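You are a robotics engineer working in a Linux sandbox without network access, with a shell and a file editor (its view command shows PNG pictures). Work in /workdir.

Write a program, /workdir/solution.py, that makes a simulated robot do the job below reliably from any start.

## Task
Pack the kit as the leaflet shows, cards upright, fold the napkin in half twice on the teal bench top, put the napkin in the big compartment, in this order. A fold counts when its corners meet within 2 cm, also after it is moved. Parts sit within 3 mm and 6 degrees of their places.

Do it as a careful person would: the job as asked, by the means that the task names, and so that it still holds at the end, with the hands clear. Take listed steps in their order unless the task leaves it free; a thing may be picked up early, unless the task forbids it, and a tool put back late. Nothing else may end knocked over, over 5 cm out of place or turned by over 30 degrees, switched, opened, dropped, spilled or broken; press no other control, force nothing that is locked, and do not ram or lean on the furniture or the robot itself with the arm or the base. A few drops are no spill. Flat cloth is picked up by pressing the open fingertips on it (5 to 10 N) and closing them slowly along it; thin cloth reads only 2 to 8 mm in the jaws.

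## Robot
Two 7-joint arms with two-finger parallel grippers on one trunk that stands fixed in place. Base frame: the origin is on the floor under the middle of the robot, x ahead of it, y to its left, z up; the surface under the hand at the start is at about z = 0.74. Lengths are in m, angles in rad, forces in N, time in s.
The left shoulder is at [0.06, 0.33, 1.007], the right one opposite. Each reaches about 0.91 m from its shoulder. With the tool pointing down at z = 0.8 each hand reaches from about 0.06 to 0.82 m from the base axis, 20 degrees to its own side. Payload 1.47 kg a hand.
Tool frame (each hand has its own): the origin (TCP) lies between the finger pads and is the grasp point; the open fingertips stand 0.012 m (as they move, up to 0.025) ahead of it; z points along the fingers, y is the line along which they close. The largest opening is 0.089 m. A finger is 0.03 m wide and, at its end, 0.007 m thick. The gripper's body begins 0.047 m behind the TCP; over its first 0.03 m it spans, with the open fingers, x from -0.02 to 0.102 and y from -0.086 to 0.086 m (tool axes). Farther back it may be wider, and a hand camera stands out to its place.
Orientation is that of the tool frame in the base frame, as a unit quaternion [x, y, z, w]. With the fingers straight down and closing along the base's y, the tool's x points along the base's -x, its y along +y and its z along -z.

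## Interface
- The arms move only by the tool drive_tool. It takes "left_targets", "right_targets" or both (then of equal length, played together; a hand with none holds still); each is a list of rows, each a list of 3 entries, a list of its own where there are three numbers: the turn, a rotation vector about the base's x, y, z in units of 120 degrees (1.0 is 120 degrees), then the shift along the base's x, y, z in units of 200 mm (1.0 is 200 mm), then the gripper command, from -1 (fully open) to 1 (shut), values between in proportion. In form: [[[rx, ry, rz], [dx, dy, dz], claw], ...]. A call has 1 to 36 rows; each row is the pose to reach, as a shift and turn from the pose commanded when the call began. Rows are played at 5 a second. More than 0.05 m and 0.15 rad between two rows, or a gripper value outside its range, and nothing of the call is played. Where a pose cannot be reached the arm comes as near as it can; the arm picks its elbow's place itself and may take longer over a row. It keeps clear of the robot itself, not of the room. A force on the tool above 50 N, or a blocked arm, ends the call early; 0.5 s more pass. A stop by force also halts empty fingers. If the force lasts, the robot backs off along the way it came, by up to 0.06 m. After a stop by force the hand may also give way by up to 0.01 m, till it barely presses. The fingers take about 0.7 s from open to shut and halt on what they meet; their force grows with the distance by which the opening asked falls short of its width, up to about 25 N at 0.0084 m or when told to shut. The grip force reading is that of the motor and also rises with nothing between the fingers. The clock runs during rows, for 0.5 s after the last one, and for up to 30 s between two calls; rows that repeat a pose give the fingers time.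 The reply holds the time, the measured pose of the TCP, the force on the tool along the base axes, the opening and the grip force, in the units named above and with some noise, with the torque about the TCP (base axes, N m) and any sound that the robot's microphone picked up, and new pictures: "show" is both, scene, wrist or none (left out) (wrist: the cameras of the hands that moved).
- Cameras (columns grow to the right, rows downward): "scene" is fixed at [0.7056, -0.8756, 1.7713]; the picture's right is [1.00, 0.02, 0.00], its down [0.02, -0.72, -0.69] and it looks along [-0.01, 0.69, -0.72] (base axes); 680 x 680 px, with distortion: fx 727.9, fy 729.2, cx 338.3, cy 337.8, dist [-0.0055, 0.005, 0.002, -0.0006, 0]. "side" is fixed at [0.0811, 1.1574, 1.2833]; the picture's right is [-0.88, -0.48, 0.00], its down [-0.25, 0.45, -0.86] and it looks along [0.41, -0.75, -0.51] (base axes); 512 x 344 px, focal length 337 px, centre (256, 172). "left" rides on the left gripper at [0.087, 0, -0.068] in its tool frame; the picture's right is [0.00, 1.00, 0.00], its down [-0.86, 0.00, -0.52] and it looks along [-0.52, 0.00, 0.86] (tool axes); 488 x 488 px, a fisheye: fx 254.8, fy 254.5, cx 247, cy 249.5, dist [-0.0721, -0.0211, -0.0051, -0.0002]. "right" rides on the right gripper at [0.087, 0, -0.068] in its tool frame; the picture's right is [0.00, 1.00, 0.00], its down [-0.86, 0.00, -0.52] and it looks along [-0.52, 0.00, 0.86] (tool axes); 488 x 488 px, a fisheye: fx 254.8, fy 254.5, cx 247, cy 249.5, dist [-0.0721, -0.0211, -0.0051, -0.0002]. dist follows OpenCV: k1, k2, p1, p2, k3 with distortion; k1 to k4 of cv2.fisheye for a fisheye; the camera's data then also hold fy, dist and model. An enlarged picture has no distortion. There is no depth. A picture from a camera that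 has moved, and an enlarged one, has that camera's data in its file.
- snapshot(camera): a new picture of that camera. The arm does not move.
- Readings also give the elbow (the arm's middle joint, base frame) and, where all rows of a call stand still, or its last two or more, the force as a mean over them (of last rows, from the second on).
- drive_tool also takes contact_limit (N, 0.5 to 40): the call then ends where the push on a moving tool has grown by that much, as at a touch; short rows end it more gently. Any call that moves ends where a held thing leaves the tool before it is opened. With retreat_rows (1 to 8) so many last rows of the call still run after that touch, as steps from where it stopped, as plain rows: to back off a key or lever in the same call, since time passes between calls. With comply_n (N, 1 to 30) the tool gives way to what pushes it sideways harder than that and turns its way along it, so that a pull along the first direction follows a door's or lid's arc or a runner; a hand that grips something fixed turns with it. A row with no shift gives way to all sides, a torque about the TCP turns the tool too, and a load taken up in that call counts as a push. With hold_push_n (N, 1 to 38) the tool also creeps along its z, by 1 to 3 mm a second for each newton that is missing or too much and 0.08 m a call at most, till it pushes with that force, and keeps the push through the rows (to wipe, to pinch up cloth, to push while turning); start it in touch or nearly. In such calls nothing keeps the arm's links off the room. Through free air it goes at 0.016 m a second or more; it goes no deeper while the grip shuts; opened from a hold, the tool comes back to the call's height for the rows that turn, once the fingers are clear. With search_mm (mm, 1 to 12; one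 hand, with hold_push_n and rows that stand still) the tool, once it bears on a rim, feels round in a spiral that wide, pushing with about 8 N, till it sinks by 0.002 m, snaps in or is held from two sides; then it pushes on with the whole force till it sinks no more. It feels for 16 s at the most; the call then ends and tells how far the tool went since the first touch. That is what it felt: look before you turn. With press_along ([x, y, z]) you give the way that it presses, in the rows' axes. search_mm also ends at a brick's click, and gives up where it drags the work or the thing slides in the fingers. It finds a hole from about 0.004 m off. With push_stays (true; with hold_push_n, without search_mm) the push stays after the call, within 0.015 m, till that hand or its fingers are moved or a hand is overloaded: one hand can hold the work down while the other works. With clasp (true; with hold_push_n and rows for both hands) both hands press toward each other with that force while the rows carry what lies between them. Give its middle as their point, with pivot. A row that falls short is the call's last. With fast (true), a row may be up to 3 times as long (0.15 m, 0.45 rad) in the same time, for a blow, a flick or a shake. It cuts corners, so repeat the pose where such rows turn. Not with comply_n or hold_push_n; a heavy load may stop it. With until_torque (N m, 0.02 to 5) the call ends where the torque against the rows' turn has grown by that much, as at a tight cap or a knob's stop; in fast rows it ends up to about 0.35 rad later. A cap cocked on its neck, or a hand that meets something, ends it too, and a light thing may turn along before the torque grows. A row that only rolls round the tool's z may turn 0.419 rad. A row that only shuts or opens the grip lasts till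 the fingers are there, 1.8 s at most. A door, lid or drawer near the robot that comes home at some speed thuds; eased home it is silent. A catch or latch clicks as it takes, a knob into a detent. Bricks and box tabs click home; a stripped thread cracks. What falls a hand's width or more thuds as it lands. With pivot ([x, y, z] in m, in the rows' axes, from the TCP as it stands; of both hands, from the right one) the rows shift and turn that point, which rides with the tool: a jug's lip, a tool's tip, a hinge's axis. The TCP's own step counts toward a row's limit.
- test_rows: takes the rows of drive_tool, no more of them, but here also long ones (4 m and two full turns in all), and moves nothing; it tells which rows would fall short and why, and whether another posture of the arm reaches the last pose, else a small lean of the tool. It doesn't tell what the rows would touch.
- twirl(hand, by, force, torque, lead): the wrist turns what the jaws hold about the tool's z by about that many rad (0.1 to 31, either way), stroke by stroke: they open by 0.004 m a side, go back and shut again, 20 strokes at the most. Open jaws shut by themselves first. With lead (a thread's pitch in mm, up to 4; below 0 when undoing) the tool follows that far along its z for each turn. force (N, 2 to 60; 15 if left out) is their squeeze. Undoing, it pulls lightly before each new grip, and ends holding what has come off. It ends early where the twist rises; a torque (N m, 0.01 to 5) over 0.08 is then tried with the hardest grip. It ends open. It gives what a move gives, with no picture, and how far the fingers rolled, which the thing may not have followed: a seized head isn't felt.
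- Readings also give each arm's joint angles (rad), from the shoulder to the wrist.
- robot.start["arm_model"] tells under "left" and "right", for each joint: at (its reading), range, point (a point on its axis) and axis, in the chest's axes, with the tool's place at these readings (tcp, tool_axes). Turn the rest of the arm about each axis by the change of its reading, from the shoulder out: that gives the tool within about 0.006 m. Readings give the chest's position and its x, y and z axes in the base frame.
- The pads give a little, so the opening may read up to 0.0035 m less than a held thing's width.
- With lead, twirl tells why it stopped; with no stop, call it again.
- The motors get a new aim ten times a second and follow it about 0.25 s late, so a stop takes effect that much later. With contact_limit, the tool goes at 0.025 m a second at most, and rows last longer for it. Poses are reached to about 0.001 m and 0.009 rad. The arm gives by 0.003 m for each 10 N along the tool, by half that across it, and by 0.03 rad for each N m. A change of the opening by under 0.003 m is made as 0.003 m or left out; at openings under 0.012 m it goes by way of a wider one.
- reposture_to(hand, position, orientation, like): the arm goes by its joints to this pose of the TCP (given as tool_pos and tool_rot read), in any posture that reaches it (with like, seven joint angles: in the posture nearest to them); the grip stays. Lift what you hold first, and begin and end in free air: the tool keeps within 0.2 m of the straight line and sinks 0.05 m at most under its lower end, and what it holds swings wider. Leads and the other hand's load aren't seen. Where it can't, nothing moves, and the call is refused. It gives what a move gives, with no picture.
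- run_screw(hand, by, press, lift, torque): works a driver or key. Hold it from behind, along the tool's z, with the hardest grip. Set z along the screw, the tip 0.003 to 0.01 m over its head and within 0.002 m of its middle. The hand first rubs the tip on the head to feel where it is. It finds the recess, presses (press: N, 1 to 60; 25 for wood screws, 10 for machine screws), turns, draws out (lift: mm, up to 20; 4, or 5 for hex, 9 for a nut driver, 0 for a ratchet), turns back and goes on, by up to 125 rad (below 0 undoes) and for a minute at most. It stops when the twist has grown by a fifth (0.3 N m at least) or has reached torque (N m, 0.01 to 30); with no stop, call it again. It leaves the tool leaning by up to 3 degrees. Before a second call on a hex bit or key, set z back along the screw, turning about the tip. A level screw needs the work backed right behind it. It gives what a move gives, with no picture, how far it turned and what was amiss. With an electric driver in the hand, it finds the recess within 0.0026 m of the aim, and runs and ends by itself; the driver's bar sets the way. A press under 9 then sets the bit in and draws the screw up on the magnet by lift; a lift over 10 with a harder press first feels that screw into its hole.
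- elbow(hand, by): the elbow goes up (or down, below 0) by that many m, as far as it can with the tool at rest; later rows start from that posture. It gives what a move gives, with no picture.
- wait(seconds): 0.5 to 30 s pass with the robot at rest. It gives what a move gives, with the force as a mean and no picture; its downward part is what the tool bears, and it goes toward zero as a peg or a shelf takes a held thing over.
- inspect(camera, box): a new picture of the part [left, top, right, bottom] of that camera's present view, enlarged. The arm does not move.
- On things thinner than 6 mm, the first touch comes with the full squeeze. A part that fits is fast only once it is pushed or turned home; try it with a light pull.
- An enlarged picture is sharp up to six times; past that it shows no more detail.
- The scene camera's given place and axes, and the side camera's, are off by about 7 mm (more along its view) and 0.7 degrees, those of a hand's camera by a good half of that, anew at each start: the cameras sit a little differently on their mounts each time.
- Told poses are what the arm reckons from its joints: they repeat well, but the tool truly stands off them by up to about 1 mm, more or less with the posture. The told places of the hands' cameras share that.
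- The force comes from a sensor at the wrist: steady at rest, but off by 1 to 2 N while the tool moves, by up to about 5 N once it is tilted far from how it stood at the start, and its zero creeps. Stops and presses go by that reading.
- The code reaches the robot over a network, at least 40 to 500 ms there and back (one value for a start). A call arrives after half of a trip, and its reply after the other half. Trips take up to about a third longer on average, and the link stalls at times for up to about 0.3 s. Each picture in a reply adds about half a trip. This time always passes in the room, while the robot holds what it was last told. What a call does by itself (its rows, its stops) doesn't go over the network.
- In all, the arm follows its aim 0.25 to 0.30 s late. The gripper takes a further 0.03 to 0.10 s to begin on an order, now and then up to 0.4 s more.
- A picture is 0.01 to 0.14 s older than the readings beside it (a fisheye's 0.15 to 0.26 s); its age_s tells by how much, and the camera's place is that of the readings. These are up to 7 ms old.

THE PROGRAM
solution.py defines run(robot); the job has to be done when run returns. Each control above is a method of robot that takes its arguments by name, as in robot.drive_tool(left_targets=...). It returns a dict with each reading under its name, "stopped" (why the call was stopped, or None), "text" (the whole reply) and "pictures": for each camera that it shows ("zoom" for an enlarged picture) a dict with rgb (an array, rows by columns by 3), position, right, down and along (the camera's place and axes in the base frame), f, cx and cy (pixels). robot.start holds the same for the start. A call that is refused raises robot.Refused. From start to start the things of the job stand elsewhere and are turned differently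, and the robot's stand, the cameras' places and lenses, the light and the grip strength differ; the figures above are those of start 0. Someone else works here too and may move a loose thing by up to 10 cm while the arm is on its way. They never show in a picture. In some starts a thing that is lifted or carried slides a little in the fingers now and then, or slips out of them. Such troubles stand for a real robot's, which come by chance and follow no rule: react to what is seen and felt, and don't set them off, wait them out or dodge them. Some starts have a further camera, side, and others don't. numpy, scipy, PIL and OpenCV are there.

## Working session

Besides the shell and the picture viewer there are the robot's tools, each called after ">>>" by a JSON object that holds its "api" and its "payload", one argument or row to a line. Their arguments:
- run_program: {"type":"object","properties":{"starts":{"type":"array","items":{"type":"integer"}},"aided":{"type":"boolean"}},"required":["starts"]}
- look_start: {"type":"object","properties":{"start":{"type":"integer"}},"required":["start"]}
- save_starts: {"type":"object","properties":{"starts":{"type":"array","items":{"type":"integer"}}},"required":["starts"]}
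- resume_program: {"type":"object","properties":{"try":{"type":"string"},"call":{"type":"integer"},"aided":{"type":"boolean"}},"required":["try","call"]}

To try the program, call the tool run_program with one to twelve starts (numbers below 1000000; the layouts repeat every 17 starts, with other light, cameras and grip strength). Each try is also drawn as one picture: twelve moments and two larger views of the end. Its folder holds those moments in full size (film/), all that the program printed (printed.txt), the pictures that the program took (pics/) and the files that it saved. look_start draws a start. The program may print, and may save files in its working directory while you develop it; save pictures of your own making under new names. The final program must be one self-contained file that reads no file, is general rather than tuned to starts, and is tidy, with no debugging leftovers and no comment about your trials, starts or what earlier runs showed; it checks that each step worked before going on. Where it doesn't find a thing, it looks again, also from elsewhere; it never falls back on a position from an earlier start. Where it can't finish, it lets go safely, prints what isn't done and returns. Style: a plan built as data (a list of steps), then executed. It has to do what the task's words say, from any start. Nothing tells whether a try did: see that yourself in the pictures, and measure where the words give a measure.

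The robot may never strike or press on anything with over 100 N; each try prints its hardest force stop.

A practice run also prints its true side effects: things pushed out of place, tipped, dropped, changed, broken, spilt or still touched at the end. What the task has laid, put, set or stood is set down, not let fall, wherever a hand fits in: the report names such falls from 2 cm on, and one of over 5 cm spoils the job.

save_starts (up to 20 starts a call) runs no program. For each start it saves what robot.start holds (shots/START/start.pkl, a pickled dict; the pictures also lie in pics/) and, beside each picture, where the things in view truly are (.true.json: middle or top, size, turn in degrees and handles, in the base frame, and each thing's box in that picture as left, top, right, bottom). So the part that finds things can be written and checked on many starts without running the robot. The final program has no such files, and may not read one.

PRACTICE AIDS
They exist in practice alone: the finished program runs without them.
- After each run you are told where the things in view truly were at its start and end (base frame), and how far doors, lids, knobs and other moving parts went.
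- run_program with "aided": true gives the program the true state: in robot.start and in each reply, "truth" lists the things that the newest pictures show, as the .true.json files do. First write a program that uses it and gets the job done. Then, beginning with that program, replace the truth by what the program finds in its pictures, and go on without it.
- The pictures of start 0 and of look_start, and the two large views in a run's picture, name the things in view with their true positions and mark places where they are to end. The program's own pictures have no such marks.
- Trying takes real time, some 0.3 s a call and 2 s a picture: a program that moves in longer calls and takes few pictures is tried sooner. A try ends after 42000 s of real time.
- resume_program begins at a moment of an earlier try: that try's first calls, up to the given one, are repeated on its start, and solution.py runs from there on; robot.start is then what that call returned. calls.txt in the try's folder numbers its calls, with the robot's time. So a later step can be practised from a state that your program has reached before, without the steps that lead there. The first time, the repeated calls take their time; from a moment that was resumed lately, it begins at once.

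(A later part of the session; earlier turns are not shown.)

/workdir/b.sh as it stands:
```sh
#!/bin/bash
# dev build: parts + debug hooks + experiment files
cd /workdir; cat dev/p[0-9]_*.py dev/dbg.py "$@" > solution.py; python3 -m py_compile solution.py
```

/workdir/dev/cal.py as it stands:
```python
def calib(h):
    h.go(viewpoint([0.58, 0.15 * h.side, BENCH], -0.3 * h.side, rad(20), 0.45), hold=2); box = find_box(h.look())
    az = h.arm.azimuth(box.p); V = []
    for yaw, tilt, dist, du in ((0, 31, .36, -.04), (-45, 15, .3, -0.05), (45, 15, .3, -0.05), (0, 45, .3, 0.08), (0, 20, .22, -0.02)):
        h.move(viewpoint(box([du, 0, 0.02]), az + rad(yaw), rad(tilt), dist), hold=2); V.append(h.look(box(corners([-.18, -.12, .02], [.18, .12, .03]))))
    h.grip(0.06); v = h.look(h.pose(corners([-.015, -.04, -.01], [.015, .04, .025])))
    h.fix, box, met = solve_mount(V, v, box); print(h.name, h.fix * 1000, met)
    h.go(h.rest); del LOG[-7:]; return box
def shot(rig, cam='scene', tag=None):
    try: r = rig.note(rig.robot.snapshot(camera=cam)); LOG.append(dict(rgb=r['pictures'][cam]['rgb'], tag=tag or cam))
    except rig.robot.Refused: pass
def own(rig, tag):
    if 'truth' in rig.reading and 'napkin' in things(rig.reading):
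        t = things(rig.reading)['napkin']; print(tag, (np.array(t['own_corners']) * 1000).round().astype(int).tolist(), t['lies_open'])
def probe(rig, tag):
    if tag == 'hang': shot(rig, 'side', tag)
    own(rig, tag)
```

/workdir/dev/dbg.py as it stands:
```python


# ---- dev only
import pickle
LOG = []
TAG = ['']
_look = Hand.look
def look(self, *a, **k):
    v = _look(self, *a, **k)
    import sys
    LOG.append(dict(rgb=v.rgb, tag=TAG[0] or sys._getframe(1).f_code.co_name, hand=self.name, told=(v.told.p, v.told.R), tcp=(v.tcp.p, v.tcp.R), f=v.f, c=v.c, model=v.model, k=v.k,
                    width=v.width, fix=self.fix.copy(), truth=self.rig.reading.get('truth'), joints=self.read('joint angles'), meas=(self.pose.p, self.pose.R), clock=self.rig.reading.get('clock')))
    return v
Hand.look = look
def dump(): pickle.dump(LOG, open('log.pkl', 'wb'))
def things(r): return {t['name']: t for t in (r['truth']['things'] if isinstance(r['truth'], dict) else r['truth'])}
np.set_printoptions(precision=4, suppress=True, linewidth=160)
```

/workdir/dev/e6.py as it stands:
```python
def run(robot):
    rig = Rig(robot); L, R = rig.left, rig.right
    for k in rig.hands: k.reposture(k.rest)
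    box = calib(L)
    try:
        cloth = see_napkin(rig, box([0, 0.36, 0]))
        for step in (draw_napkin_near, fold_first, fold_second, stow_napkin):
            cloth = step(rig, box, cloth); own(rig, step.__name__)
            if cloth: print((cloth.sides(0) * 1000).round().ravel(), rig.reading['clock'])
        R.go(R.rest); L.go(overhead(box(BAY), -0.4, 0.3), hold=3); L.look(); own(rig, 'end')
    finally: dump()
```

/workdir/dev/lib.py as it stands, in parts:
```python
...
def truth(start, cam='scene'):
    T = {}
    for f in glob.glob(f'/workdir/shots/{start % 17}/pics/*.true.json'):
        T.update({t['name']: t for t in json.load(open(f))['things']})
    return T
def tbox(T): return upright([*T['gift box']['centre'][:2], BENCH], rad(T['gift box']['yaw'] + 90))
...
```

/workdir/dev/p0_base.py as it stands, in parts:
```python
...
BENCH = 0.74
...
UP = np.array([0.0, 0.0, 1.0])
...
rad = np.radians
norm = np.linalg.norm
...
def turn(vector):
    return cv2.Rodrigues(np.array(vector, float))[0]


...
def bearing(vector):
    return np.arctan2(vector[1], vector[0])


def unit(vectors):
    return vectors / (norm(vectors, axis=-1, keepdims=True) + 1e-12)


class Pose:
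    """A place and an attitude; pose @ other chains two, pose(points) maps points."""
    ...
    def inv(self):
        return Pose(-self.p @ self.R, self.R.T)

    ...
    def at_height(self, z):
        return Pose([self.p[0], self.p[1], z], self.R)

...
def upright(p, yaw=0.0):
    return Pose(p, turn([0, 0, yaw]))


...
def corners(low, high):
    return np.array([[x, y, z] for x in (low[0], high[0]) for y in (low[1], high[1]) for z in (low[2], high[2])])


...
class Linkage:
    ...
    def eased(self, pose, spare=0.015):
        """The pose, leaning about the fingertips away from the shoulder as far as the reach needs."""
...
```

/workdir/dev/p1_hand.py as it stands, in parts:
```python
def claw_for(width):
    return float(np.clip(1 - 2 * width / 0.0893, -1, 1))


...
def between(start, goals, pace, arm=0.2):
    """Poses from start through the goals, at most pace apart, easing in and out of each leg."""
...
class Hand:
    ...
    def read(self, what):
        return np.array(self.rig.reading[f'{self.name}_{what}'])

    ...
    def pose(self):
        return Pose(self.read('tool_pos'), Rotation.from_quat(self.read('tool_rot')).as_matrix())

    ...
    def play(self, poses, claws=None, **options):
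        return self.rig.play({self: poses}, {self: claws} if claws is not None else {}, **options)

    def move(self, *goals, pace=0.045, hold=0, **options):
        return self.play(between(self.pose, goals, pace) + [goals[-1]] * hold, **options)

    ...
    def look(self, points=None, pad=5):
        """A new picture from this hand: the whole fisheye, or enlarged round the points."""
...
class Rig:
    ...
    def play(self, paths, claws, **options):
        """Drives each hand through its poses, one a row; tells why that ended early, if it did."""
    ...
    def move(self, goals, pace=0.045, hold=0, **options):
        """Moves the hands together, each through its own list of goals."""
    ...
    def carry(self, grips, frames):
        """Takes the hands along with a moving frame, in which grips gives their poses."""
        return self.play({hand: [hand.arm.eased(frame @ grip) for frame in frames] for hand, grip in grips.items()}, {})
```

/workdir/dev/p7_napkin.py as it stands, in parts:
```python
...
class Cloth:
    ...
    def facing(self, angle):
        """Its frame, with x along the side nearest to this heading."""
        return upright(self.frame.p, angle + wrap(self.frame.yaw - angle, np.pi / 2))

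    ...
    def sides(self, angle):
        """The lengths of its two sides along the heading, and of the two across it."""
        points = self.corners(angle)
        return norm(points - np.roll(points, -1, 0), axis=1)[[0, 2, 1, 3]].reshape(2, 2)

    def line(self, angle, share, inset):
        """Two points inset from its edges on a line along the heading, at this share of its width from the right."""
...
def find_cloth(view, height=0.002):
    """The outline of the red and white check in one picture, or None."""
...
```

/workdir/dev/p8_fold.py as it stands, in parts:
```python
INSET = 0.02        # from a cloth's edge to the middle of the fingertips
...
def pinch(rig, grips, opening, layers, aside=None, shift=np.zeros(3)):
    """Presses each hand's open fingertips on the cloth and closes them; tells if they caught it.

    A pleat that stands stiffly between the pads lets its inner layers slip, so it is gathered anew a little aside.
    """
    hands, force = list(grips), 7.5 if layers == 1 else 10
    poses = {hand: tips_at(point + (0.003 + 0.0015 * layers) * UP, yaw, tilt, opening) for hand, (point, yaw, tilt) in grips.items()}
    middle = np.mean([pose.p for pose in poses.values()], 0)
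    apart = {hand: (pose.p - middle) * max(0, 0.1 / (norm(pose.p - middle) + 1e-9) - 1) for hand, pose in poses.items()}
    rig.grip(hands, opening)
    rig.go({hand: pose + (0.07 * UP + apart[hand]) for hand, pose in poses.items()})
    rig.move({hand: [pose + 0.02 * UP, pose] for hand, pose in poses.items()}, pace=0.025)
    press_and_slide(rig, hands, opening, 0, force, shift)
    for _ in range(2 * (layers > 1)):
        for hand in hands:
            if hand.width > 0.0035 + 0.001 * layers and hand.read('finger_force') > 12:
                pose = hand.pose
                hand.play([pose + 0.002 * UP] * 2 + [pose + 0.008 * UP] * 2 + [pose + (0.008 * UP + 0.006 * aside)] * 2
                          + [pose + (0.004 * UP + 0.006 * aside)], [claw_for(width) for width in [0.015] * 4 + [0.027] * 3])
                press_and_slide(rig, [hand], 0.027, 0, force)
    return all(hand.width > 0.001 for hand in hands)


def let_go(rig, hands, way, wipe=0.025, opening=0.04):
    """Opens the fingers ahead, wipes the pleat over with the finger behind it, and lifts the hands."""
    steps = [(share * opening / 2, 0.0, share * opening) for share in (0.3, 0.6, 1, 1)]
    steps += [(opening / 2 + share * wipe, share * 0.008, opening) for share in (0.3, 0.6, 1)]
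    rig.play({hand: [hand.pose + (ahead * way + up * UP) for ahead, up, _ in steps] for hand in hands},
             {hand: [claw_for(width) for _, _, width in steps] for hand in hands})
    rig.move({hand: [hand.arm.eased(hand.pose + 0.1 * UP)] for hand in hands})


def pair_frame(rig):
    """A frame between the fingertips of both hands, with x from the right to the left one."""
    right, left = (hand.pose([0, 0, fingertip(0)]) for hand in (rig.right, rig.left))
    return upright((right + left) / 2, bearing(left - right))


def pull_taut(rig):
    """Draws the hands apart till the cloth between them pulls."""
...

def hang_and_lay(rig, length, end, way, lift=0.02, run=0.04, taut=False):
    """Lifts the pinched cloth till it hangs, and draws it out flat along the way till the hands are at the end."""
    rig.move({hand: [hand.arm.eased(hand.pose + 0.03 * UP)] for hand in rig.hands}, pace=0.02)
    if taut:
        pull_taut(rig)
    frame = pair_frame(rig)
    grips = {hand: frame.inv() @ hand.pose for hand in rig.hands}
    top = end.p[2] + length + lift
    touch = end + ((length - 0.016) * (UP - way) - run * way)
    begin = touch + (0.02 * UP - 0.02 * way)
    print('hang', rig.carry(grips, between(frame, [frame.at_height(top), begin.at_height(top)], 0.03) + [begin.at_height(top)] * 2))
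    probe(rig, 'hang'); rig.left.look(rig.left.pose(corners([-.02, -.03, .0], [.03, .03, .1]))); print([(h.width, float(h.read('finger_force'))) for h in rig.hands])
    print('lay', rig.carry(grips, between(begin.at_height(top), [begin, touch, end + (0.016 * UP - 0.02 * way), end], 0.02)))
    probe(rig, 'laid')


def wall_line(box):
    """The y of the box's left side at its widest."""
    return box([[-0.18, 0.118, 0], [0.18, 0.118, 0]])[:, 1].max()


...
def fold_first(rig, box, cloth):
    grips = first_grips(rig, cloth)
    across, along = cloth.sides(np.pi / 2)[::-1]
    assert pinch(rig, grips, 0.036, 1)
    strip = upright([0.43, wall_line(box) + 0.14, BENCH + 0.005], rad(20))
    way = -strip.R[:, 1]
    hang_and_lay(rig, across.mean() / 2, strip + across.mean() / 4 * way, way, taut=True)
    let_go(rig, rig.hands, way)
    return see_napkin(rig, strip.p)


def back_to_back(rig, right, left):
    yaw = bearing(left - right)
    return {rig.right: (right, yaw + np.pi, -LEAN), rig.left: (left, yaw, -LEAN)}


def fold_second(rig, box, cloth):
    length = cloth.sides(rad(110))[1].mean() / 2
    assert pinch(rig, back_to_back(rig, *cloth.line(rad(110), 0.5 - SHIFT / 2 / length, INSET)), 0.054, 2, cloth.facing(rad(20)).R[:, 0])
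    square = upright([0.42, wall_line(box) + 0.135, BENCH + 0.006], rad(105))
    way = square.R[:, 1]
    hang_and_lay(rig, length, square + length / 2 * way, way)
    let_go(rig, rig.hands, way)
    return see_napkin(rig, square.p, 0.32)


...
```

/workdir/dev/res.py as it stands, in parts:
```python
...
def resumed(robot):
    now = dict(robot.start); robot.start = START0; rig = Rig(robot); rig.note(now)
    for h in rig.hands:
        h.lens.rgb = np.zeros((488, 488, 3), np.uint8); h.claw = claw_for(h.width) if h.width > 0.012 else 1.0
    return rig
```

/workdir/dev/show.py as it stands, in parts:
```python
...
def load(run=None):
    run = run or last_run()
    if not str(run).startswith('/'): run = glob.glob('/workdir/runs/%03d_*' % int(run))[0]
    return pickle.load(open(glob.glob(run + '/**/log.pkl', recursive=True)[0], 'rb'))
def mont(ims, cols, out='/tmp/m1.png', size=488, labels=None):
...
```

View /tmp/m1.png

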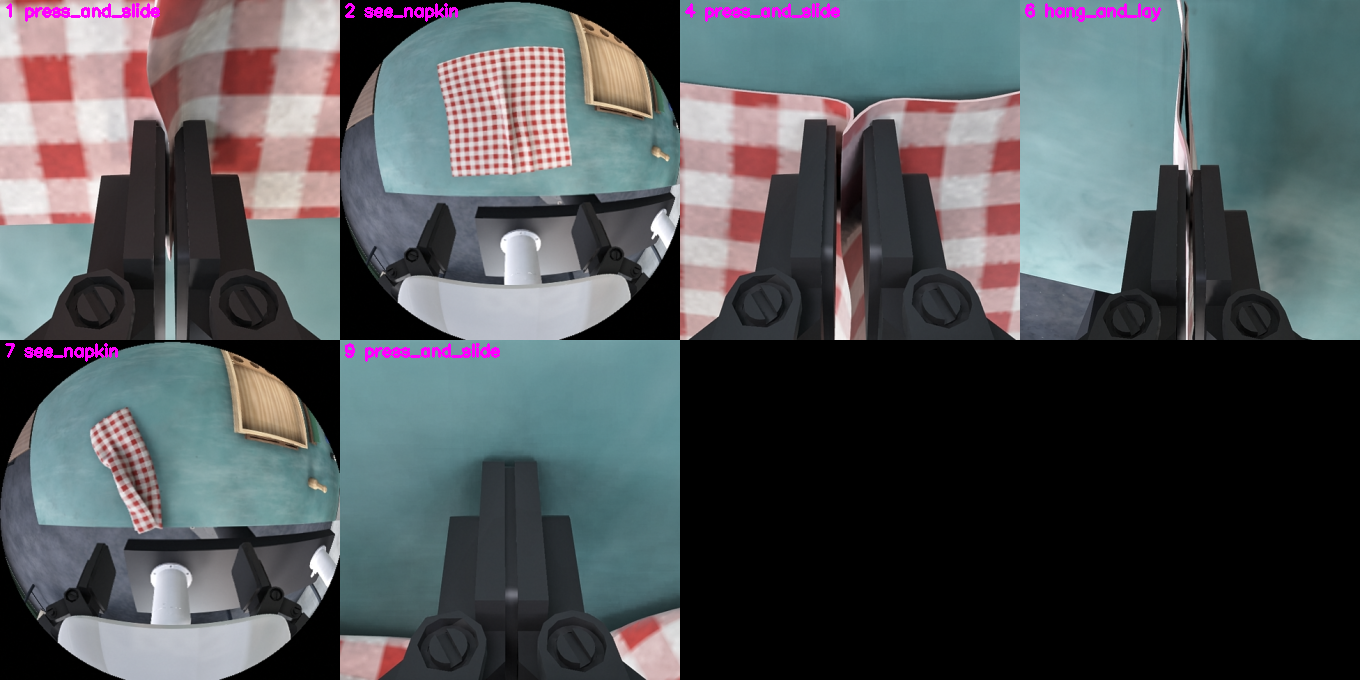

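```bash
cd /workdir && python3 - <<'E'
import sys; sys.path.insert(0,'dev')
from lib import *
for s in range(17):
    T=truth(s); b=tbox(T); n=T['napkin']; C=np.array(n['own_corners']); t=T.get('teal bench top')
    print(s,'box',b.p[:2],round(np.degrees(b.yaw)),'nap',n['centre'][:2],round(np.degrees(bearing(C[3]-C[0]+C[2]-C[1]))),'bench',{k:v for k,v in t.items() if k in('top','size','centre')})
L=load(27); print(L[6]['joints'])
E
grep -n "joint" runs/027_start0/calls.txt | head -2; sed -n 40,46p runs/027_start0/calls.txt | cut -c1-200; python3 dev/show.py 27 "[5]" 1 700
```

```text
0 box [0.65 0.06] 1 nap [0.617, 0.405] 22 bench {'top': [0.663, 0.19, 0.74], 'size': [1.18, 0.84]}
1 box [ 0.61 -0.  ] -1 nap [0.607, 0.375] 19 bench {'top': [0.613, 0.14, 0.74], 'size': [1.18, 0.84]}
2 box [0.57 0.05] -2 nap [0.586, 0.447] 19 bench {'top': [0.613, 0.19, 0.74], 'size': [1.18, 0.84]}
3 box [ 0.51 -0.08] 1 nap [0.637, 0.262] 4 bench {'top': [0.613, 0.04, 0.74], 'size': [1.18, 0.84]}
4 box [ 0.63 -0.16] 0 nap [0.563, 0.199] 1 bench {'top': [0.613, -0.01, 0.74], 'size': [1.18, 0.84]}
5 box [ 0.57 -0.04] 6 nap [0.607, 0.343] 10 bench {'top': [0.613, 0.09, 0.74], 'size': [1.18, 0.84]}
6 box [ 0.58 -0.06] 2 nap [0.631, 0.345] 8 bench {'top': [0.613, 0.09, 0.74], 'size': [1.18, 0.84]}
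7 box [ 0.61 -0.04] -3 nap [0.626, 0.312] 7 bench {'top': [0.613, 0.09, 0.74], 'size': [1.18, 0.84]}
8 box [ 0.64 -0.07] 1 nap [0.591, 0.266] 2 bench {'top': [0.613, 0.04, 0.74], 'size': [1.18, 0.84]}
9 box [ 0.63 -0.05] -1 nap [0.583, 0.301] 6 bench {'top': [0.613, 0.09, 0.74], 'size': [1.18, 0.84]}
10 box [ 0.58 -0.03] -2 nap [0.604, 0.291] -7 bench {'top': [0.613, 0.09, 0.74], 'size': [1.18, 0.84]}
11 box [ 0.58 -0.14] 5 nap [0.594, 0.24] 0 bench {'top': [0.613, -0.01, 0.74], 'size': [1.18, 0.84]}
12 box [ 0.63 -0.05] 1 nap [0.639, 0.336] 12 bench {'top': [0.613, 0.09, 0.74], 'size': [1.18, 0.84]}
13 box [ 0.54 -0.04] -4 nap [0.547, 0.282] 14 bench {'top': [0.613, 0.09, 0.74], 'size': [1.18, 0.84]}
14 box [ 0.6  -0.06] -2 nap [0.635, 0.311] 9 bench {'top': [0.613, 0.09, 0.74], 'size': [1.18, 0.84]}
15 box [ 0.62 -0.06] 0 nap [0.559, 0.305] 11 bench {'top': [0.613, 0.09, 0.74], 'size': [1.18, 0.84]}
16 box [ 0.62 -0.13] -4 nap [0.617, 0.219] 5 bench {'top': [0.613, -0.01, 0.74], 'size': [1.18, 0.84]}
[-0.54  0.08  0.22  2.03 -0.02  1.04  0.04]
40 81.6 s drive_tool
41 82.9 s drive_tool
42 84.2 s drive_tool
43 85.5 s drive_tool
44 86.8 s drive_tool
45 88.0 s drive_tool
46 93.0 s drive_tool
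```

View /tmp/m1.png

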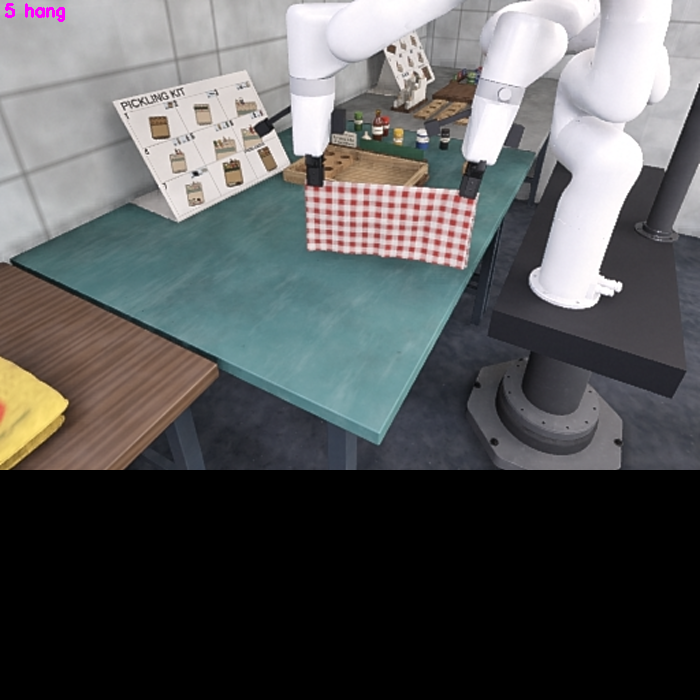

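```bash
cd /workdir && python3 - <<'E'
s=open('dev/p8_fold.py').read()
a=s.index('def let_go'); b=s.index('def pair_frame')
s=s[:a]+'''def let_go(rig, hands, way, wipe=0.025, opening=0.04):
    """Opens the fingers ahead, wipes the pleat over with the finger behind it, and lifts the hands."""
    steps = [(share * opening, 0.0) for share in (0.3, 0.6, 1, 1)] + [(opening, share) for share in (0.3, 0.6, 1)]
    paths = {hand: [hand.pose + (width / 2 * (way + abs(hand.pose.R[2, 1]) * UP) + share * (wipe * way + 0.008 * UP))
                    for width, share in steps] for hand in hands}
    rig.play(paths, {hand: [claw_for(width) for width, _ in steps] for hand in hands})
    rig.move({hand: [hand.arm.eased(hand.pose + 0.1 * UP)] for hand in hands})


'''+s[b:]
a=s.index('def hang_and_lay'); b=s.index('def wall_line')
s=s[:a]+'''def hang_and_lay(rig, length, end, way, lift=0.02, run=0.04, taut=False, rolls=(0.0, 0.0)):
    """Lifts the pinched cloth till it hangs, and draws it out flat along the way till the hands are at the end.

    The hands lean along the way by the rolls: by the first while the cloth hangs, by the second at the end.
    """
    def rolled(frame, angle):
        return Pose(frame.p, turn(angle * np.cross(UP, way)) @ frame.R)

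    rig.move({hand: [hand.arm.eased(hand.pose + 0.03 * UP)] for hand in rig.hands}, pace=0.02)
    if taut:
        pull_taut(rig)
    frame = pair_frame(rig)
    grips = {hand: frame.inv() @ hand.pose for hand in rig.hands}
    top = end.p[2] + length + lift
    touch = rolled(end, rolls[0]) + ((length - 0.016) * (UP - way) - run * way)
    begin = touch + (0.02 * UP - 0.02 * way)
    end = rolled(end, rolls[1]) + 0.007 * np.sin(rolls[1]) * UP
    print('hang', rig.carry(grips, between(frame, [frame.at_height(top), begin.at_height(top)], 0.03) + [begin.at_height(top)] * 2))
    probe(rig, 'hang'); rig.left.look(rig.left.pose(corners([-.02, -.03, .0], [.03, .03, .1]))); print([(h.width, float(h.read('finger_force'))) for h in rig.hands])
    stopped = rig.carry(grips, between(begin.at_height(top), [begin, touch, end + (0.016 * UP - 0.02 * way), end], 0.02))
    assert not stopped, stopped
    probe(rig, 'laid')


'''+s[b:]
s=s.replace("BENCH + 0.005], rad(20))","BENCH + 0.005], rad(30))").replace("taut=True)","taut=True, rolls=(rad(22), rad(10)))")
s=s.replace("rad(110)","rad(115)").replace("cloth.facing(rad(20))","cloth.facing(rad(25))")
s=s.replace("square + length / 2 * way, way)","square + length / 2 * way, way, rolls=(rad(10), rad(30)))")
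open('dev/p8_fold.py','w').write(s)
E
./b.sh dev/cal.py dev/e6.py && echo ok
```

```text
ok
```

>>> {"api": "run_program", "payload": {
  "starts": [0],
  "aided": true
}}

```text
start 0: the program crashed; ended at 148 s after 69 calls; force stops 0; side effects: pk napkin is still touched; picture: runs/028_start0/film.png
truly, at the start (base frame, m): gift box middle [0.646, 0.064, 0.758], turned -89.0 degrees; dill seed jar middle [0.852, -0.324, 0.773], turned 113.0 degrees; mustard seed jar middle [0.646, -0.213, 0.773], turned -30.0 degrees; chilli flake jar middle [0.744, -0.319, 0.773], turned -59.0 degrees; peppercorn jar middle [0.513, -0.295, 0.773], turned 111.0 degrees; garlic bulb middle [0.748, -0.182, 0.766], turned 120.0 degrees; salt pot middle [0.579, -0.267, 0.769], turned -10.0 degrees; vinegar bottle middle [0.74, -0.253, 0.793], turned 151.0 degrees; wooden tamper middle [0.379, -0.115, 0.785], turned -33.0 degrees; box divider middle [0.63, -0.123, 0.767], turned 0.0 degrees; gift card middle [0.8, -0.122, 0.773], turned 0.0 degrees; kit price ticket middle [0.899, -0.119, 0.769], turned -76.0 degrees; napkin middle [0.617, 0.405, 0.742], its own corners [[0.417, 0.49, 0.741], [0.532, 0.207, 0.741], [0.819, 0.317, 0.741], [0.699, 0.609, 0.741]], 93% lying open; teal bench top top [0.663, 0.19, 0.74], turned -90.0 degrees; big compartment top [0.59, 0.063, 0.746], turned -89.0 degrees; cup tread middle [0.538, -0.71, 0.746], turned -90.0 degrees
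truly, at the end (base frame, m): gift box middle [0.646, 0.064, 0.758], turned -89.0 degrees; dill seed jar middle [0.852, -0.324, 0.773], turned 113.0 degrees; mustard seed jar middle [0.646, -0.213, 0.773], turned -30.0 degrees; chilli flake jar middle [0.744, -0.319, 0.773], turned -59.0 degrees; peppercorn jar middle [0.513, -0.295, 0.773], turned 111.0 degrees; garlic bulb middle [0.748, -0.182, 0.766], turned 120.0 degrees; salt pot middle [0.579, -0.267, 0.769], turned -10.0 degrees; vinegar bottle middle [0.74, -0.253, 0.793], turned 151.0 degrees; wooden tamper middle [0.379, -0.115, 0.785], turned -33.0 degrees; box divider middle [0.63, -0.123, 0.767], turned 0.0 degrees; gift card middle [0.8, -0.122, 0.773], turned 0.0 degrees; kit price ticket middle [0.899, -0.119, 0.769], turned -76.0 degrees; napkin middle [0.423, 0.321, 0.752], its own corners [[0.463, 0.423, 0.742], [0.46, 0.413, 0.741], [0.485, 0.406, 0.741], [0.483, 0.411, 0.743]], 24% lying open; teal bench top top [0.663, 0.19, 0.74], turned -90.0 degrees; big compartment top [0.59, 0.063, 0.746], turned -89.0 degrees
left [-0.0779  0.909  -4.7328  4.2149 -2.7039  0.0529] 0.9624639076034649
slide None [('left', 0.002, 7.0, 24.9)]
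slid [[416, 480, 741], [525, 214, 741], [819, 317, 741], [699, 609, 741]] 0.91
draw_napkin_near [[287, 511, 741], [321, 203, 741], [627, 235, 741], [587, 545, 741]] 0.92
[306. 300. 308. 305.] 60.9
slide None [('right', 0.002, 8.2, 24.7), ('left', 0.002, 7.0, 23.6)]
slid [[300, 517, 741], [337, 201, 741], [617, 230, 741], [579, 547, 741]] 0.88
taut 0.269 0.14 0.002 0.002
taut 0.2731 0.17 0.002 0.002
taut 0.277 0.02 0.002 0.002
taut 0.2806 0.46 0.002 0.002
taut 0.2828 2.63 0.002 0.002
hang None
hang [[507, 514, 773], [229, 363, 769], [224, 359, 770], [505, 507, 770]] 0.09
[(0.002, 23.5), (0.002, 25.1)]
laid [[535, 466, 742], [259, 309, 741], [255, 301, 741], [530, 462, 741]] 0.49
fold_first [[533, 463, 742], [257, 309, 741], [254, 300, 741], [529, 460, 741]] 0.52
[320. 321. 157. 149.] 110.9
slide None [('right', 0.0027, 9.8, 24.9), ('left', 0.0105, 10.9, 24.9)]
slid [[521, 447, 742], [281, 316, 741], [276, 306, 741], [517, 445, 741]] 0.44
slide None [('left', 0.0067, 9.9, 5.2)]
slid [[509, 449, 742], [285, 327, 741], [278, 313, 741], [516, 446, 741]] 0.43
hang None
hang [[531, 438, 800], [521, 428, 794], [525, 414, 779], [530, 422, 785]] 0.06
[(0.0027, 24.4), (0.0027, 24.8)]
Traceback (most recent call last):
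  File "solution.py", line 925, in run
    cloth = step(rig, box, cloth); own(rig, step.__name__)
  File "solution.py", line 871, in fold_second
    hang_and_lay(rig, length, square + length / 2 * way, way, rolls=(rad(10), rad(30)))
    ~~~~~~~~~~~~^^^^^^^^^^^^^^^^^^^^^^^^^^^^^^^^^^^^^^^^^^^^^^^^^^^^^^^^^^^^^^^^^^^^^^^
  File "solution.py", line 822, in hang_and_lay
    assert not stopped, stopped
           ^^^^^^^^^^^
AssertionError: out of reach: row 15 (row 15: the arm would meet the robot's body; short by 0.007 m and 0.017 rad)
```

```bash
cd /workdir && python3 dev/show.py - "[i for i in range(1,len(L)) if L[i]['tag']!='hang' and L[i].get('hand')=='left'][-8:]" 4 340
```

```text
(no output)
```

View /tmp/m1.png

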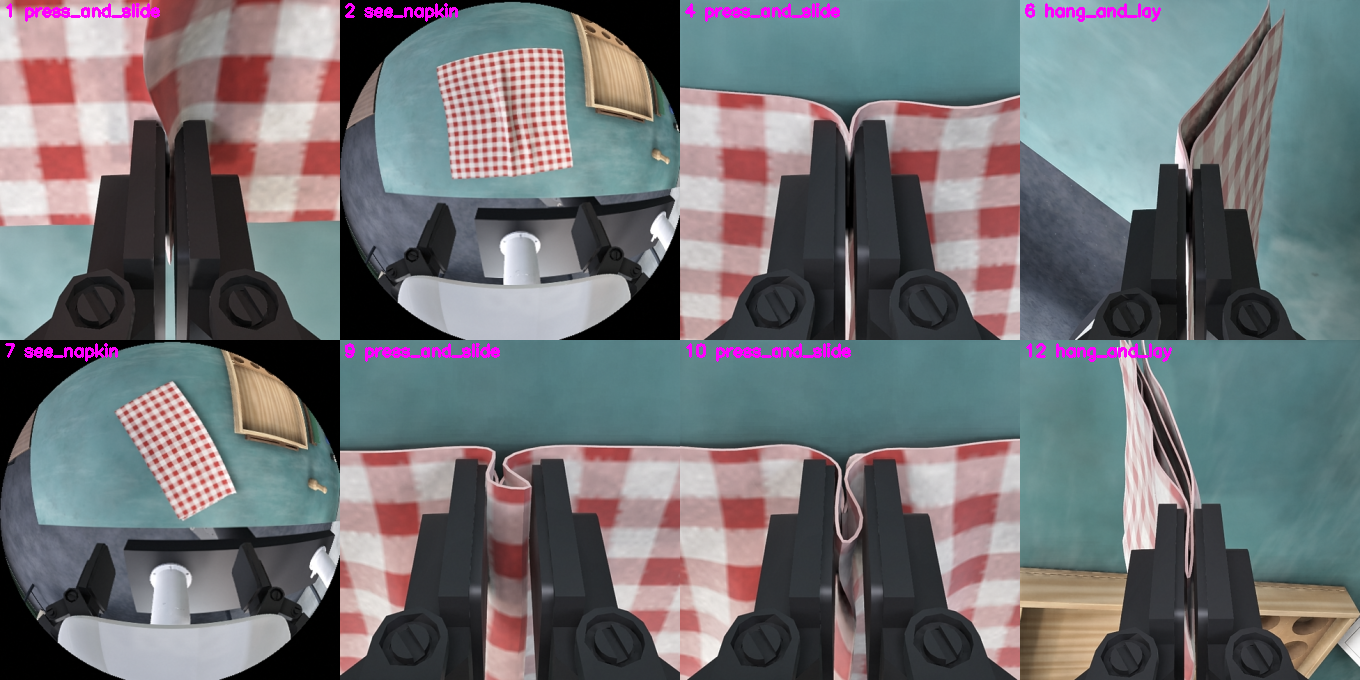

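```bash
cd /workdir
grep -n "snapshot\|inspect" runs/028_start0/calls.txt | tail -8 | tr '\n' ';'; cat > dev/e7.py <<'E'
def C4(rig): return np.array(things(rig.reading)['napkin']['own_corners'])
def probe(rig, tag):
    if tag == 'hang':
        C = C4(rig); print(' hang len', ((C[0, 2] - C[:, 2]) * 1000).round())
    if tag == 'laid':
        C = C4(rig); f = pair_frame(rig); l = f.inv()(C) * 1000
        print(' laid len', abs(l[:, 1]).round(), 'across', (l[:, 0] - l[0, 0]).round(), 'max', max(norm(a - b) for a in C for b in C).round(3))
    if tag == 'slid': own(rig, tag)
def run(robot):
    rig = resumed(robot); L, R = rig.left, rig.right; L.fix = np.array([-0.0582, 0.8308, -4.7095, 3.5468, -2.5983, 0.7815]) / 1000
    box = upright([0.646, 0.064, BENCH], rad(1))
    try:
        cloth = find_cloth(L.look()); own(rig, 'start')
        length = cloth.sides(rad(115))[1].mean() / 2
        pts = cloth.line(rad(115), 0.5 - SH / 2 / length, INSET); C = C4(rig); print('centre off', ((pts[1] - C.mean(0)) @ unit(C[0] - C[1]) * 1000).round(1))
        pinch(rig, back_to_back(rig, *pts), W, 2)
        for x, s, rolls in PLAN:
            square = upright([x, wall_line(box) + 0.125, BENCH + 0.006], rad(105)); way = square.R[:, 1] * s
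            print(x, s, rolls); hang_and_lay(rig, length, square + length / 2 * way, way, rolls=rad(rolls)); 
            f = pair_frame(rig); rig.move({h: [h.arm.eased(Pose(f.p + 0.03 * UP, turn(-rad(rolls[1]) * np.cross(UP, way))) @ (h.pose + -f.p))] for h in rig.hands}, pace=0.02)
    finally: dump()
W, SH, PLAN = 0.064, 0.0, [(0.42, 1, (0, 0)), (0.36, -1, (0, 0)), (0.47, 1, (15, 30))]
E
sed -i 's/for _ in range(2 \* (layers > 1)):/for _ in range(0):/' dev/p8_fold.py; ./b.sh dev/cal.py dev/res.py dev/e7.py
```

```text
47:47 93.1 s snapshot;48:48 93.3 s inspect;55:55 111.0 s snapshot;60:60 127.1 s inspect;61:61 127.3 s inspect;64:64 138.7 s inspect;67:67 144.0 s snapshot;68:68 144.2 s inspect;
```

>>> {"api": "resume_program", "payload": {
  "try": "028_start0",
  "call": 55,
  "aided": true
}}

```text
start 0: the program crashed; ended at 163 s after 21 calls; force stops 0; side effects: pk napkin is still touched; picture: runs/029_start0/film.png
truly, at the start (base frame, m): gift box middle [0.646, 0.064, 0.758], turned -89.0 degrees; dill seed jar middle [0.852, -0.324, 0.773], turned 113.0 degrees; mustard seed jar middle [0.646, -0.213, 0.773], turned -30.0 degrees; chilli flake jar middle [0.744, -0.319, 0.773], turned -59.0 degrees; peppercorn jar middle [0.513, -0.295, 0.773], turned 111.0 degrees; garlic bulb middle [0.748, -0.182, 0.766], turned 120.0 degrees; salt pot middle [0.579, -0.267, 0.769], turned -10.0 degrees; vinegar bottle middle [0.74, -0.253, 0.793], turned 151.0 degrees; wooden tamper middle [0.379, -0.115, 0.785], turned -33.0 degrees; box divider middle [0.63, -0.123, 0.767], turned 0.0 degrees; gift card middle [0.8, -0.122, 0.773], turned 0.0 degrees; kit price ticket middle [0.899, -0.119, 0.769], turned -76.0 degrees; napkin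 middle [0.617, 0.405, 0.742], its own corners [[0.417, 0.49, 0.741], [0.532, 0.207, 0.741], [0.819, 0.317, 0.741], [0.699, 0.609, 0.741]], 93% lying open; teal bench top top [0.663, 0.19, 0.74], turned -90.0 degrees; big compartment top [0.59, 0.063, 0.746], turned -89.0 degrees; cup tread middle [0.538, -0.71, 0.746], turned -90.0 degrees
truly, at the end (base frame, m): gift box middle [0.646, 0.064, 0.758], turned -89.0 degrees; dill seed jar middle [0.852, -0.324, 0.773], turned 113.0 degrees; mustard seed jar middle [0.646, -0.213, 0.773], turned -30.0 degrees; chilli flake jar middle [0.744, -0.319, 0.773], turned -59.0 degrees; peppercorn jar middle [0.513, -0.295, 0.773], turned 111.0 degrees; garlic bulb middle [0.748, -0.182, 0.766], turned 120.0 degrees; salt pot middle [0.579, -0.267, 0.769], turned -10.0 degrees; vinegar bottle middle [0.74, -0.253, 0.793], turned 151.0 degrees; wooden tamper middle [0.379, -0.115, 0.785], turned -33.0 degrees; box divider middle [0.63, -0.123, 0.767], turned 0.0 degrees; gift card middle [0.8, -0.122, 0.773], turned 0.0 degrees; kit price ticket middle [0.899, -0.119, 0.769], turned -76.0 degrees; napkin middle [0.452, 0.306, 0.745], its own corners [[0.504, 0.401, 0.746], [0.499, 0.398, 0.742], [0.518, 0.393, 0.741], [0.505, 0.396, 0.744]], 25% lying open; teal bench top top [0.663, 0.19, 0.74], turned -90.0 degrees; big compartment top [0.59, 0.063, 0.746], turned -89.0 degrees
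start [[533, 463, 742], [257, 309, 741], [254, 300, 741], [529, 460, 741]] 0.52
centre off 2.4
slide None [('right', 0.0073, 11.0, 2.5), ('left', 0.0112, 9.8, 24.2)]
slid [[513, 450, 742], [283, 320, 741], [278, 311, 741], [509, 448, 741]] 0.43
0.42 1 (0, 0)
hang None
 hang len [ 0. -2. 15.  4.]
[(0.0112, 24.1), (0.0027, 21.9)]
 laid len [136. 123. 144. 137.] across [  0.   1. -11.  -8.] max 0.024
0.36 -1 (0, 0)
hang None
 hang len [ 0. -2. 12.  4.]
[(0.0112, 24.1), (0.0027, 21.3)]
 laid len [125. 136. 146. 131.] across [  0.  -5. -13. -10.] max 0.026
0.47 1 (15, 30)
hang None
 hang len [ 0.  1. 13.  3.]
[(0.0112, 23.3), (0.0027, 21.5)]
Traceback (most recent call last):
  File "solution.py", line 943, in run
    print(x, s, rolls); hang_and_lay(rig, length, square + length / 2 * way, way, rolls=rad(rolls));
                        ~~~~~~~~~~~~^^^^^^^^^^^^^^^^^^^^^^^^^^^^^^^^^^^^^^^^^^^^^^^^^^^^^^^^^^^^^^^
  File "solution.py", line 822, in hang_and_lay
    assert not stopped, stopped
           ^^^^^^^^^^^
AssertionError: out of reach: row 18 (row 18: joint 4 at its end (1 is at the shoulder); short by 0.009 m and 0.0 rad)
```

```bash
cd /workdir && python3 - <<'E'
import sys; sys.path.insert(0,'dev')
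from show import *
A=load(29); print([(i,l['tag'],l.get('hand')) for i,l in enumerate(A)])
mont([A[1]['rgb'][100:430,80:410],A[2]['rgb'][100:430,80:410],A[4]['rgb'][0:380,60:440]],3,size=560)
E
```

```text
[(0, 'run', 'left'), (1, 'press_and_slide', 'right'), (2, 'press_and_slide', 'left'), (3, 'hang_and_lay', 'left'), (4, 'hang_and_lay', 'left'), (5, 'hang_and_lay', 'left')]
```

View /tmp/m1.png

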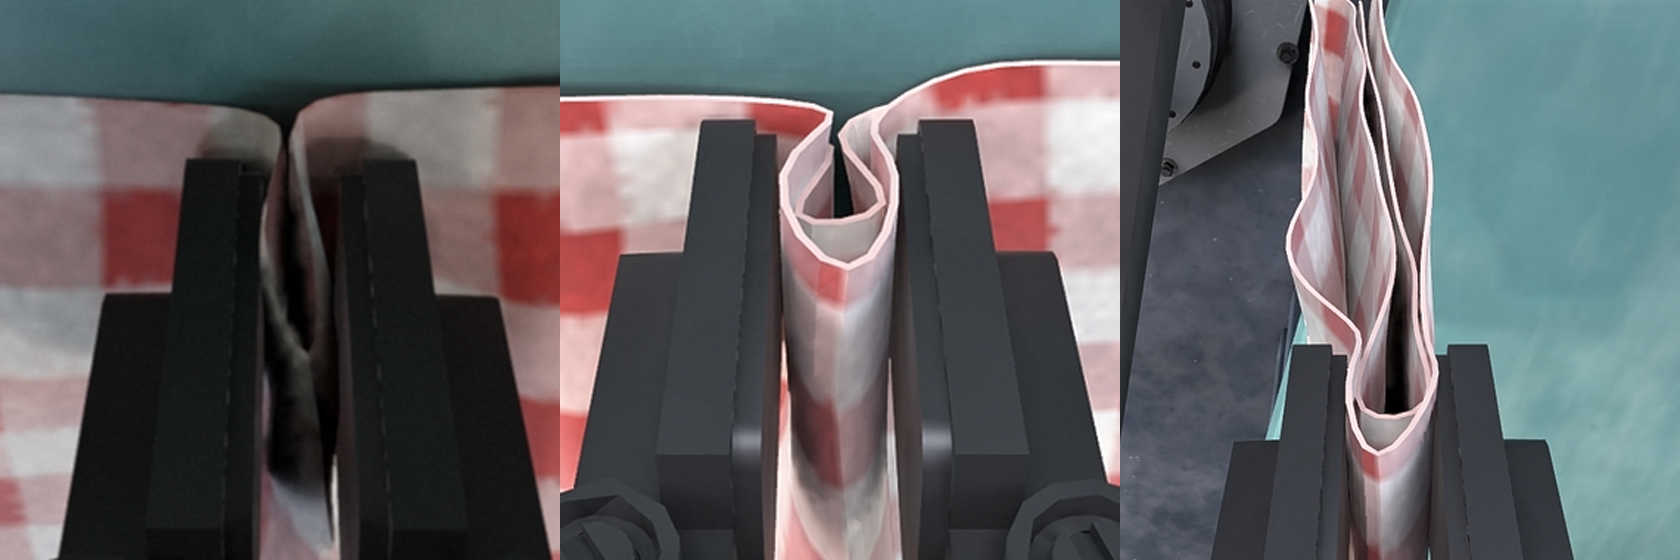

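```bash
cd /workdir && cat > dev/e7.py <<'E'
def C4(rig): return np.array(things(rig.reading)['napkin']['own_corners'])
def probe(rig, tag): pass
def state(rig, tag):
    rig.left.look(rig.left.pose(corners([-.02, -.03, .0], [.03, .03, .1]))); LOG[-1]['tag'] = tag
    l = pair_frame(rig).inv()(C4(rig)) * 1000
    print(tag, 'len', (-l[:, 2]).round(), 'across', l[:, 0].round(), 'F', ((rig.left.read('contact_force') - rig.right.read('contact_force')) @ pair_frame(rig).R[:, 0] / -2).round(1))
def run(robot):
    rig = resumed(robot); L, R = rig.left, rig.right; L.fix = np.array([-0.0582, 0.8308, -4.7095, 3.5468, -2.5983, 0.7815]) / 1000
    try:
        cloth = find_cloth(L.look()); own(rig, 'start')
        pts = cloth.line(rad(115), 0.5 - SH / 2 / 0.16, INSET)
        pinch(rig, back_to_back(rig, *pts), W, 2); own(rig, 'pinched'); del LOG[:2]
        f = pair_frame(rig); grips = {h: f.inv() @ h.pose for h in rig.hands}; print(norm(L.pose.p - R.pose.p), [np.degrees(np.arccos(-h.pose.R[2, 2])).round(1) for h in rig.hands])
        top = upright([0.40, 0.2, BENCH + 0.17], rad(105))
        rig.carry(grips, between(f, [f + 0.03 * UP, f.at_height(top.p[2]), top], 0.025) + [top] * 3)
        state(rig, 'hang'); base = {h: h.pose for h in rig.hands}; ax, ay = top.R[:, 0], top.R[:, 1]
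        def tilt(h, a): t = base[h]([0, 0, 0.01]); return Pose(t, turn(rad(a) * ay)) @ (base[h] + -t)
        for tag, g in (('L up6', {L: base[L] + 0.006 * UP}), ('L dn6', {L: base[L] + -0.006 * UP}), ('apart3', {L: base[L] + 0.003 * ax}), ('apart6', {L: base[L] + 0.006 * ax}),
                       ('R-6', {R: tilt(R, -6)}), ('L+6', {L: tilt(L, 6)}), ('both', {L: tilt(L, 6), R: tilt(R, -6)}), ('base', {})):
            s = rig.move({h: [g.get(h, base[h])] for h in rig.hands}, pace=0.01, hold=3); state(rig, tag + str(s or ''))
    finally: dump()
W, SH = 0.056, -0.003
E
./b.sh dev/cal.py dev/res.py dev/e7.py
```

```text
(no output)
```

>>> {"api": "resume_program", "payload": {
  "try": "028_start0",
  "call": 55,
  "aided": true
}}

```text
start 0: the program ran to its end; ended at 151 s after 25 calls; force stops 0; side effects: pk napkin is still touched; picture: runs/030_start0/film.png
truly, at the start (base frame, m): gift box middle [0.646, 0.064, 0.758], turned -89.0 degrees; dill seed jar middle [0.852, -0.324, 0.773], turned 113.0 degrees; mustard seed jar middle [0.646, -0.213, 0.773], turned -30.0 degrees; chilli flake jar middle [0.744, -0.319, 0.773], turned -59.0 degrees; peppercorn jar middle [0.513, -0.295, 0.773], turned 111.0 degrees; garlic bulb middle [0.748, -0.182, 0.766], turned 120.0 degrees; salt pot middle [0.579, -0.267, 0.769], turned -10.0 degrees; vinegar bottle middle [0.74, -0.253, 0.793], turned 151.0 degrees; wooden tamper middle [0.379, -0.115, 0.785], turned -33.0 degrees; box divider middle [0.63, -0.123, 0.767], turned 0.0 degrees; gift card middle [0.8, -0.122, 0.773], turned 0.0 degrees; kit price ticket middle [0.899, -0.119, 0.769], turned -76.0 degrees; napkin middle [0.617, 0.405, 0.742], its own corners [[0.417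, 0.49, 0.741], [0.532, 0.207, 0.741], [0.819, 0.317, 0.741], [0.699, 0.609, 0.741]], 93% lying open; teal bench top top [0.663, 0.19, 0.74], turned -90.0 degrees; big compartment top [0.59, 0.063, 0.746], turned -89.0 degrees; cup tread middle [0.538, -0.71, 0.746], turned -90.0 degrees
truly, at the end (base frame, m): gift box middle [0.646, 0.064, 0.758], turned -89.0 degrees; dill seed jar middle [0.852, -0.324, 0.773], turned 113.0 degrees; mustard seed jar middle [0.646, -0.213, 0.773], turned -30.0 degrees; chilli flake jar middle [0.744, -0.319, 0.773], turned -59.0 degrees; peppercorn jar middle [0.513, -0.295, 0.773], turned 111.0 degrees; garlic bulb middle [0.748, -0.182, 0.766], turned 120.0 degrees; salt pot middle [0.579, -0.267, 0.769], turned -10.0 degrees; vinegar bottle middle [0.74, -0.253, 0.793], turned 151.0 degrees; wooden tamper middle [0.379, -0.115, 0.785], turned -33.0 degrees; box divider middle [0.63, -0.123, 0.767], turned 0.0 degrees; gift card middle [0.8, -0.122, 0.773], turned 0.0 degrees; kit price ticket middle [0.899, -0.119, 0.769], turned -76.0 degrees; napkin middle [0.397, 0.203, 0.837], its own corners [[0.377, 0.29, 0.774], [0.361, 0.276, 0.774], [0.365, 0.268, 0.758], [0.375, 0.277, 0.759]], 6% lying open; teal bench top top [0.663, 0.19, 0.74], turned -90.0 degrees; big compartment top [0.59, 0.063, 0.746], turned -89.0 degrees; divider rack middle [0.685, -0.123, 0.748], turned 0.0 degrees
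start [[533, 463, 742], [257, 309, 741], [254, 300, 741], [529, 460, 741]] 0.52
slide None [('right', 0.0092, 10.4, 24.7), ('left', 0.0065, 9.9, 3.6)]
pinched [[514, 453, 742], [280, 323, 741], [273, 310, 741], [514, 451, 741]] 0.45
0.11969899748953629 [np.float64(3.9), np.float64(4.2)]
hang len [130. 130. 146. 145.] across [94. 84. 74. 82.] F 0.0
L up6 len [126. 124. 142. 140.] across [97. 89. 79. 85.] F -0.0
L dn6 len [134. 133. 148. 148.] across [87. 77. 70. 77.] F 0.0
apart3 len [131. 130. 147. 145.] across [93. 85. 76. 82.] F 0.9
apart6 len [131. 129. 146. 144.] across [90. 85. 77. 83.] F 2.9
R-6 len [132. 129. 145. 144.] across [86. 85. 77. 82.] F 0.1
L+6 len [130. 126. 143. 143.] across [84. 81. 72. 73.] F -0.0
both len [131. 126. 143. 143.] across [82. 81. 72. 74.] F 0.0
base len [130. 130. 146. 145.] across [94. 84. 76. 82.] F -0.0
```

```bash
cd /workdir && python3 dev/show.py - "range(10)" 5 330
```

```text
(no output)
```

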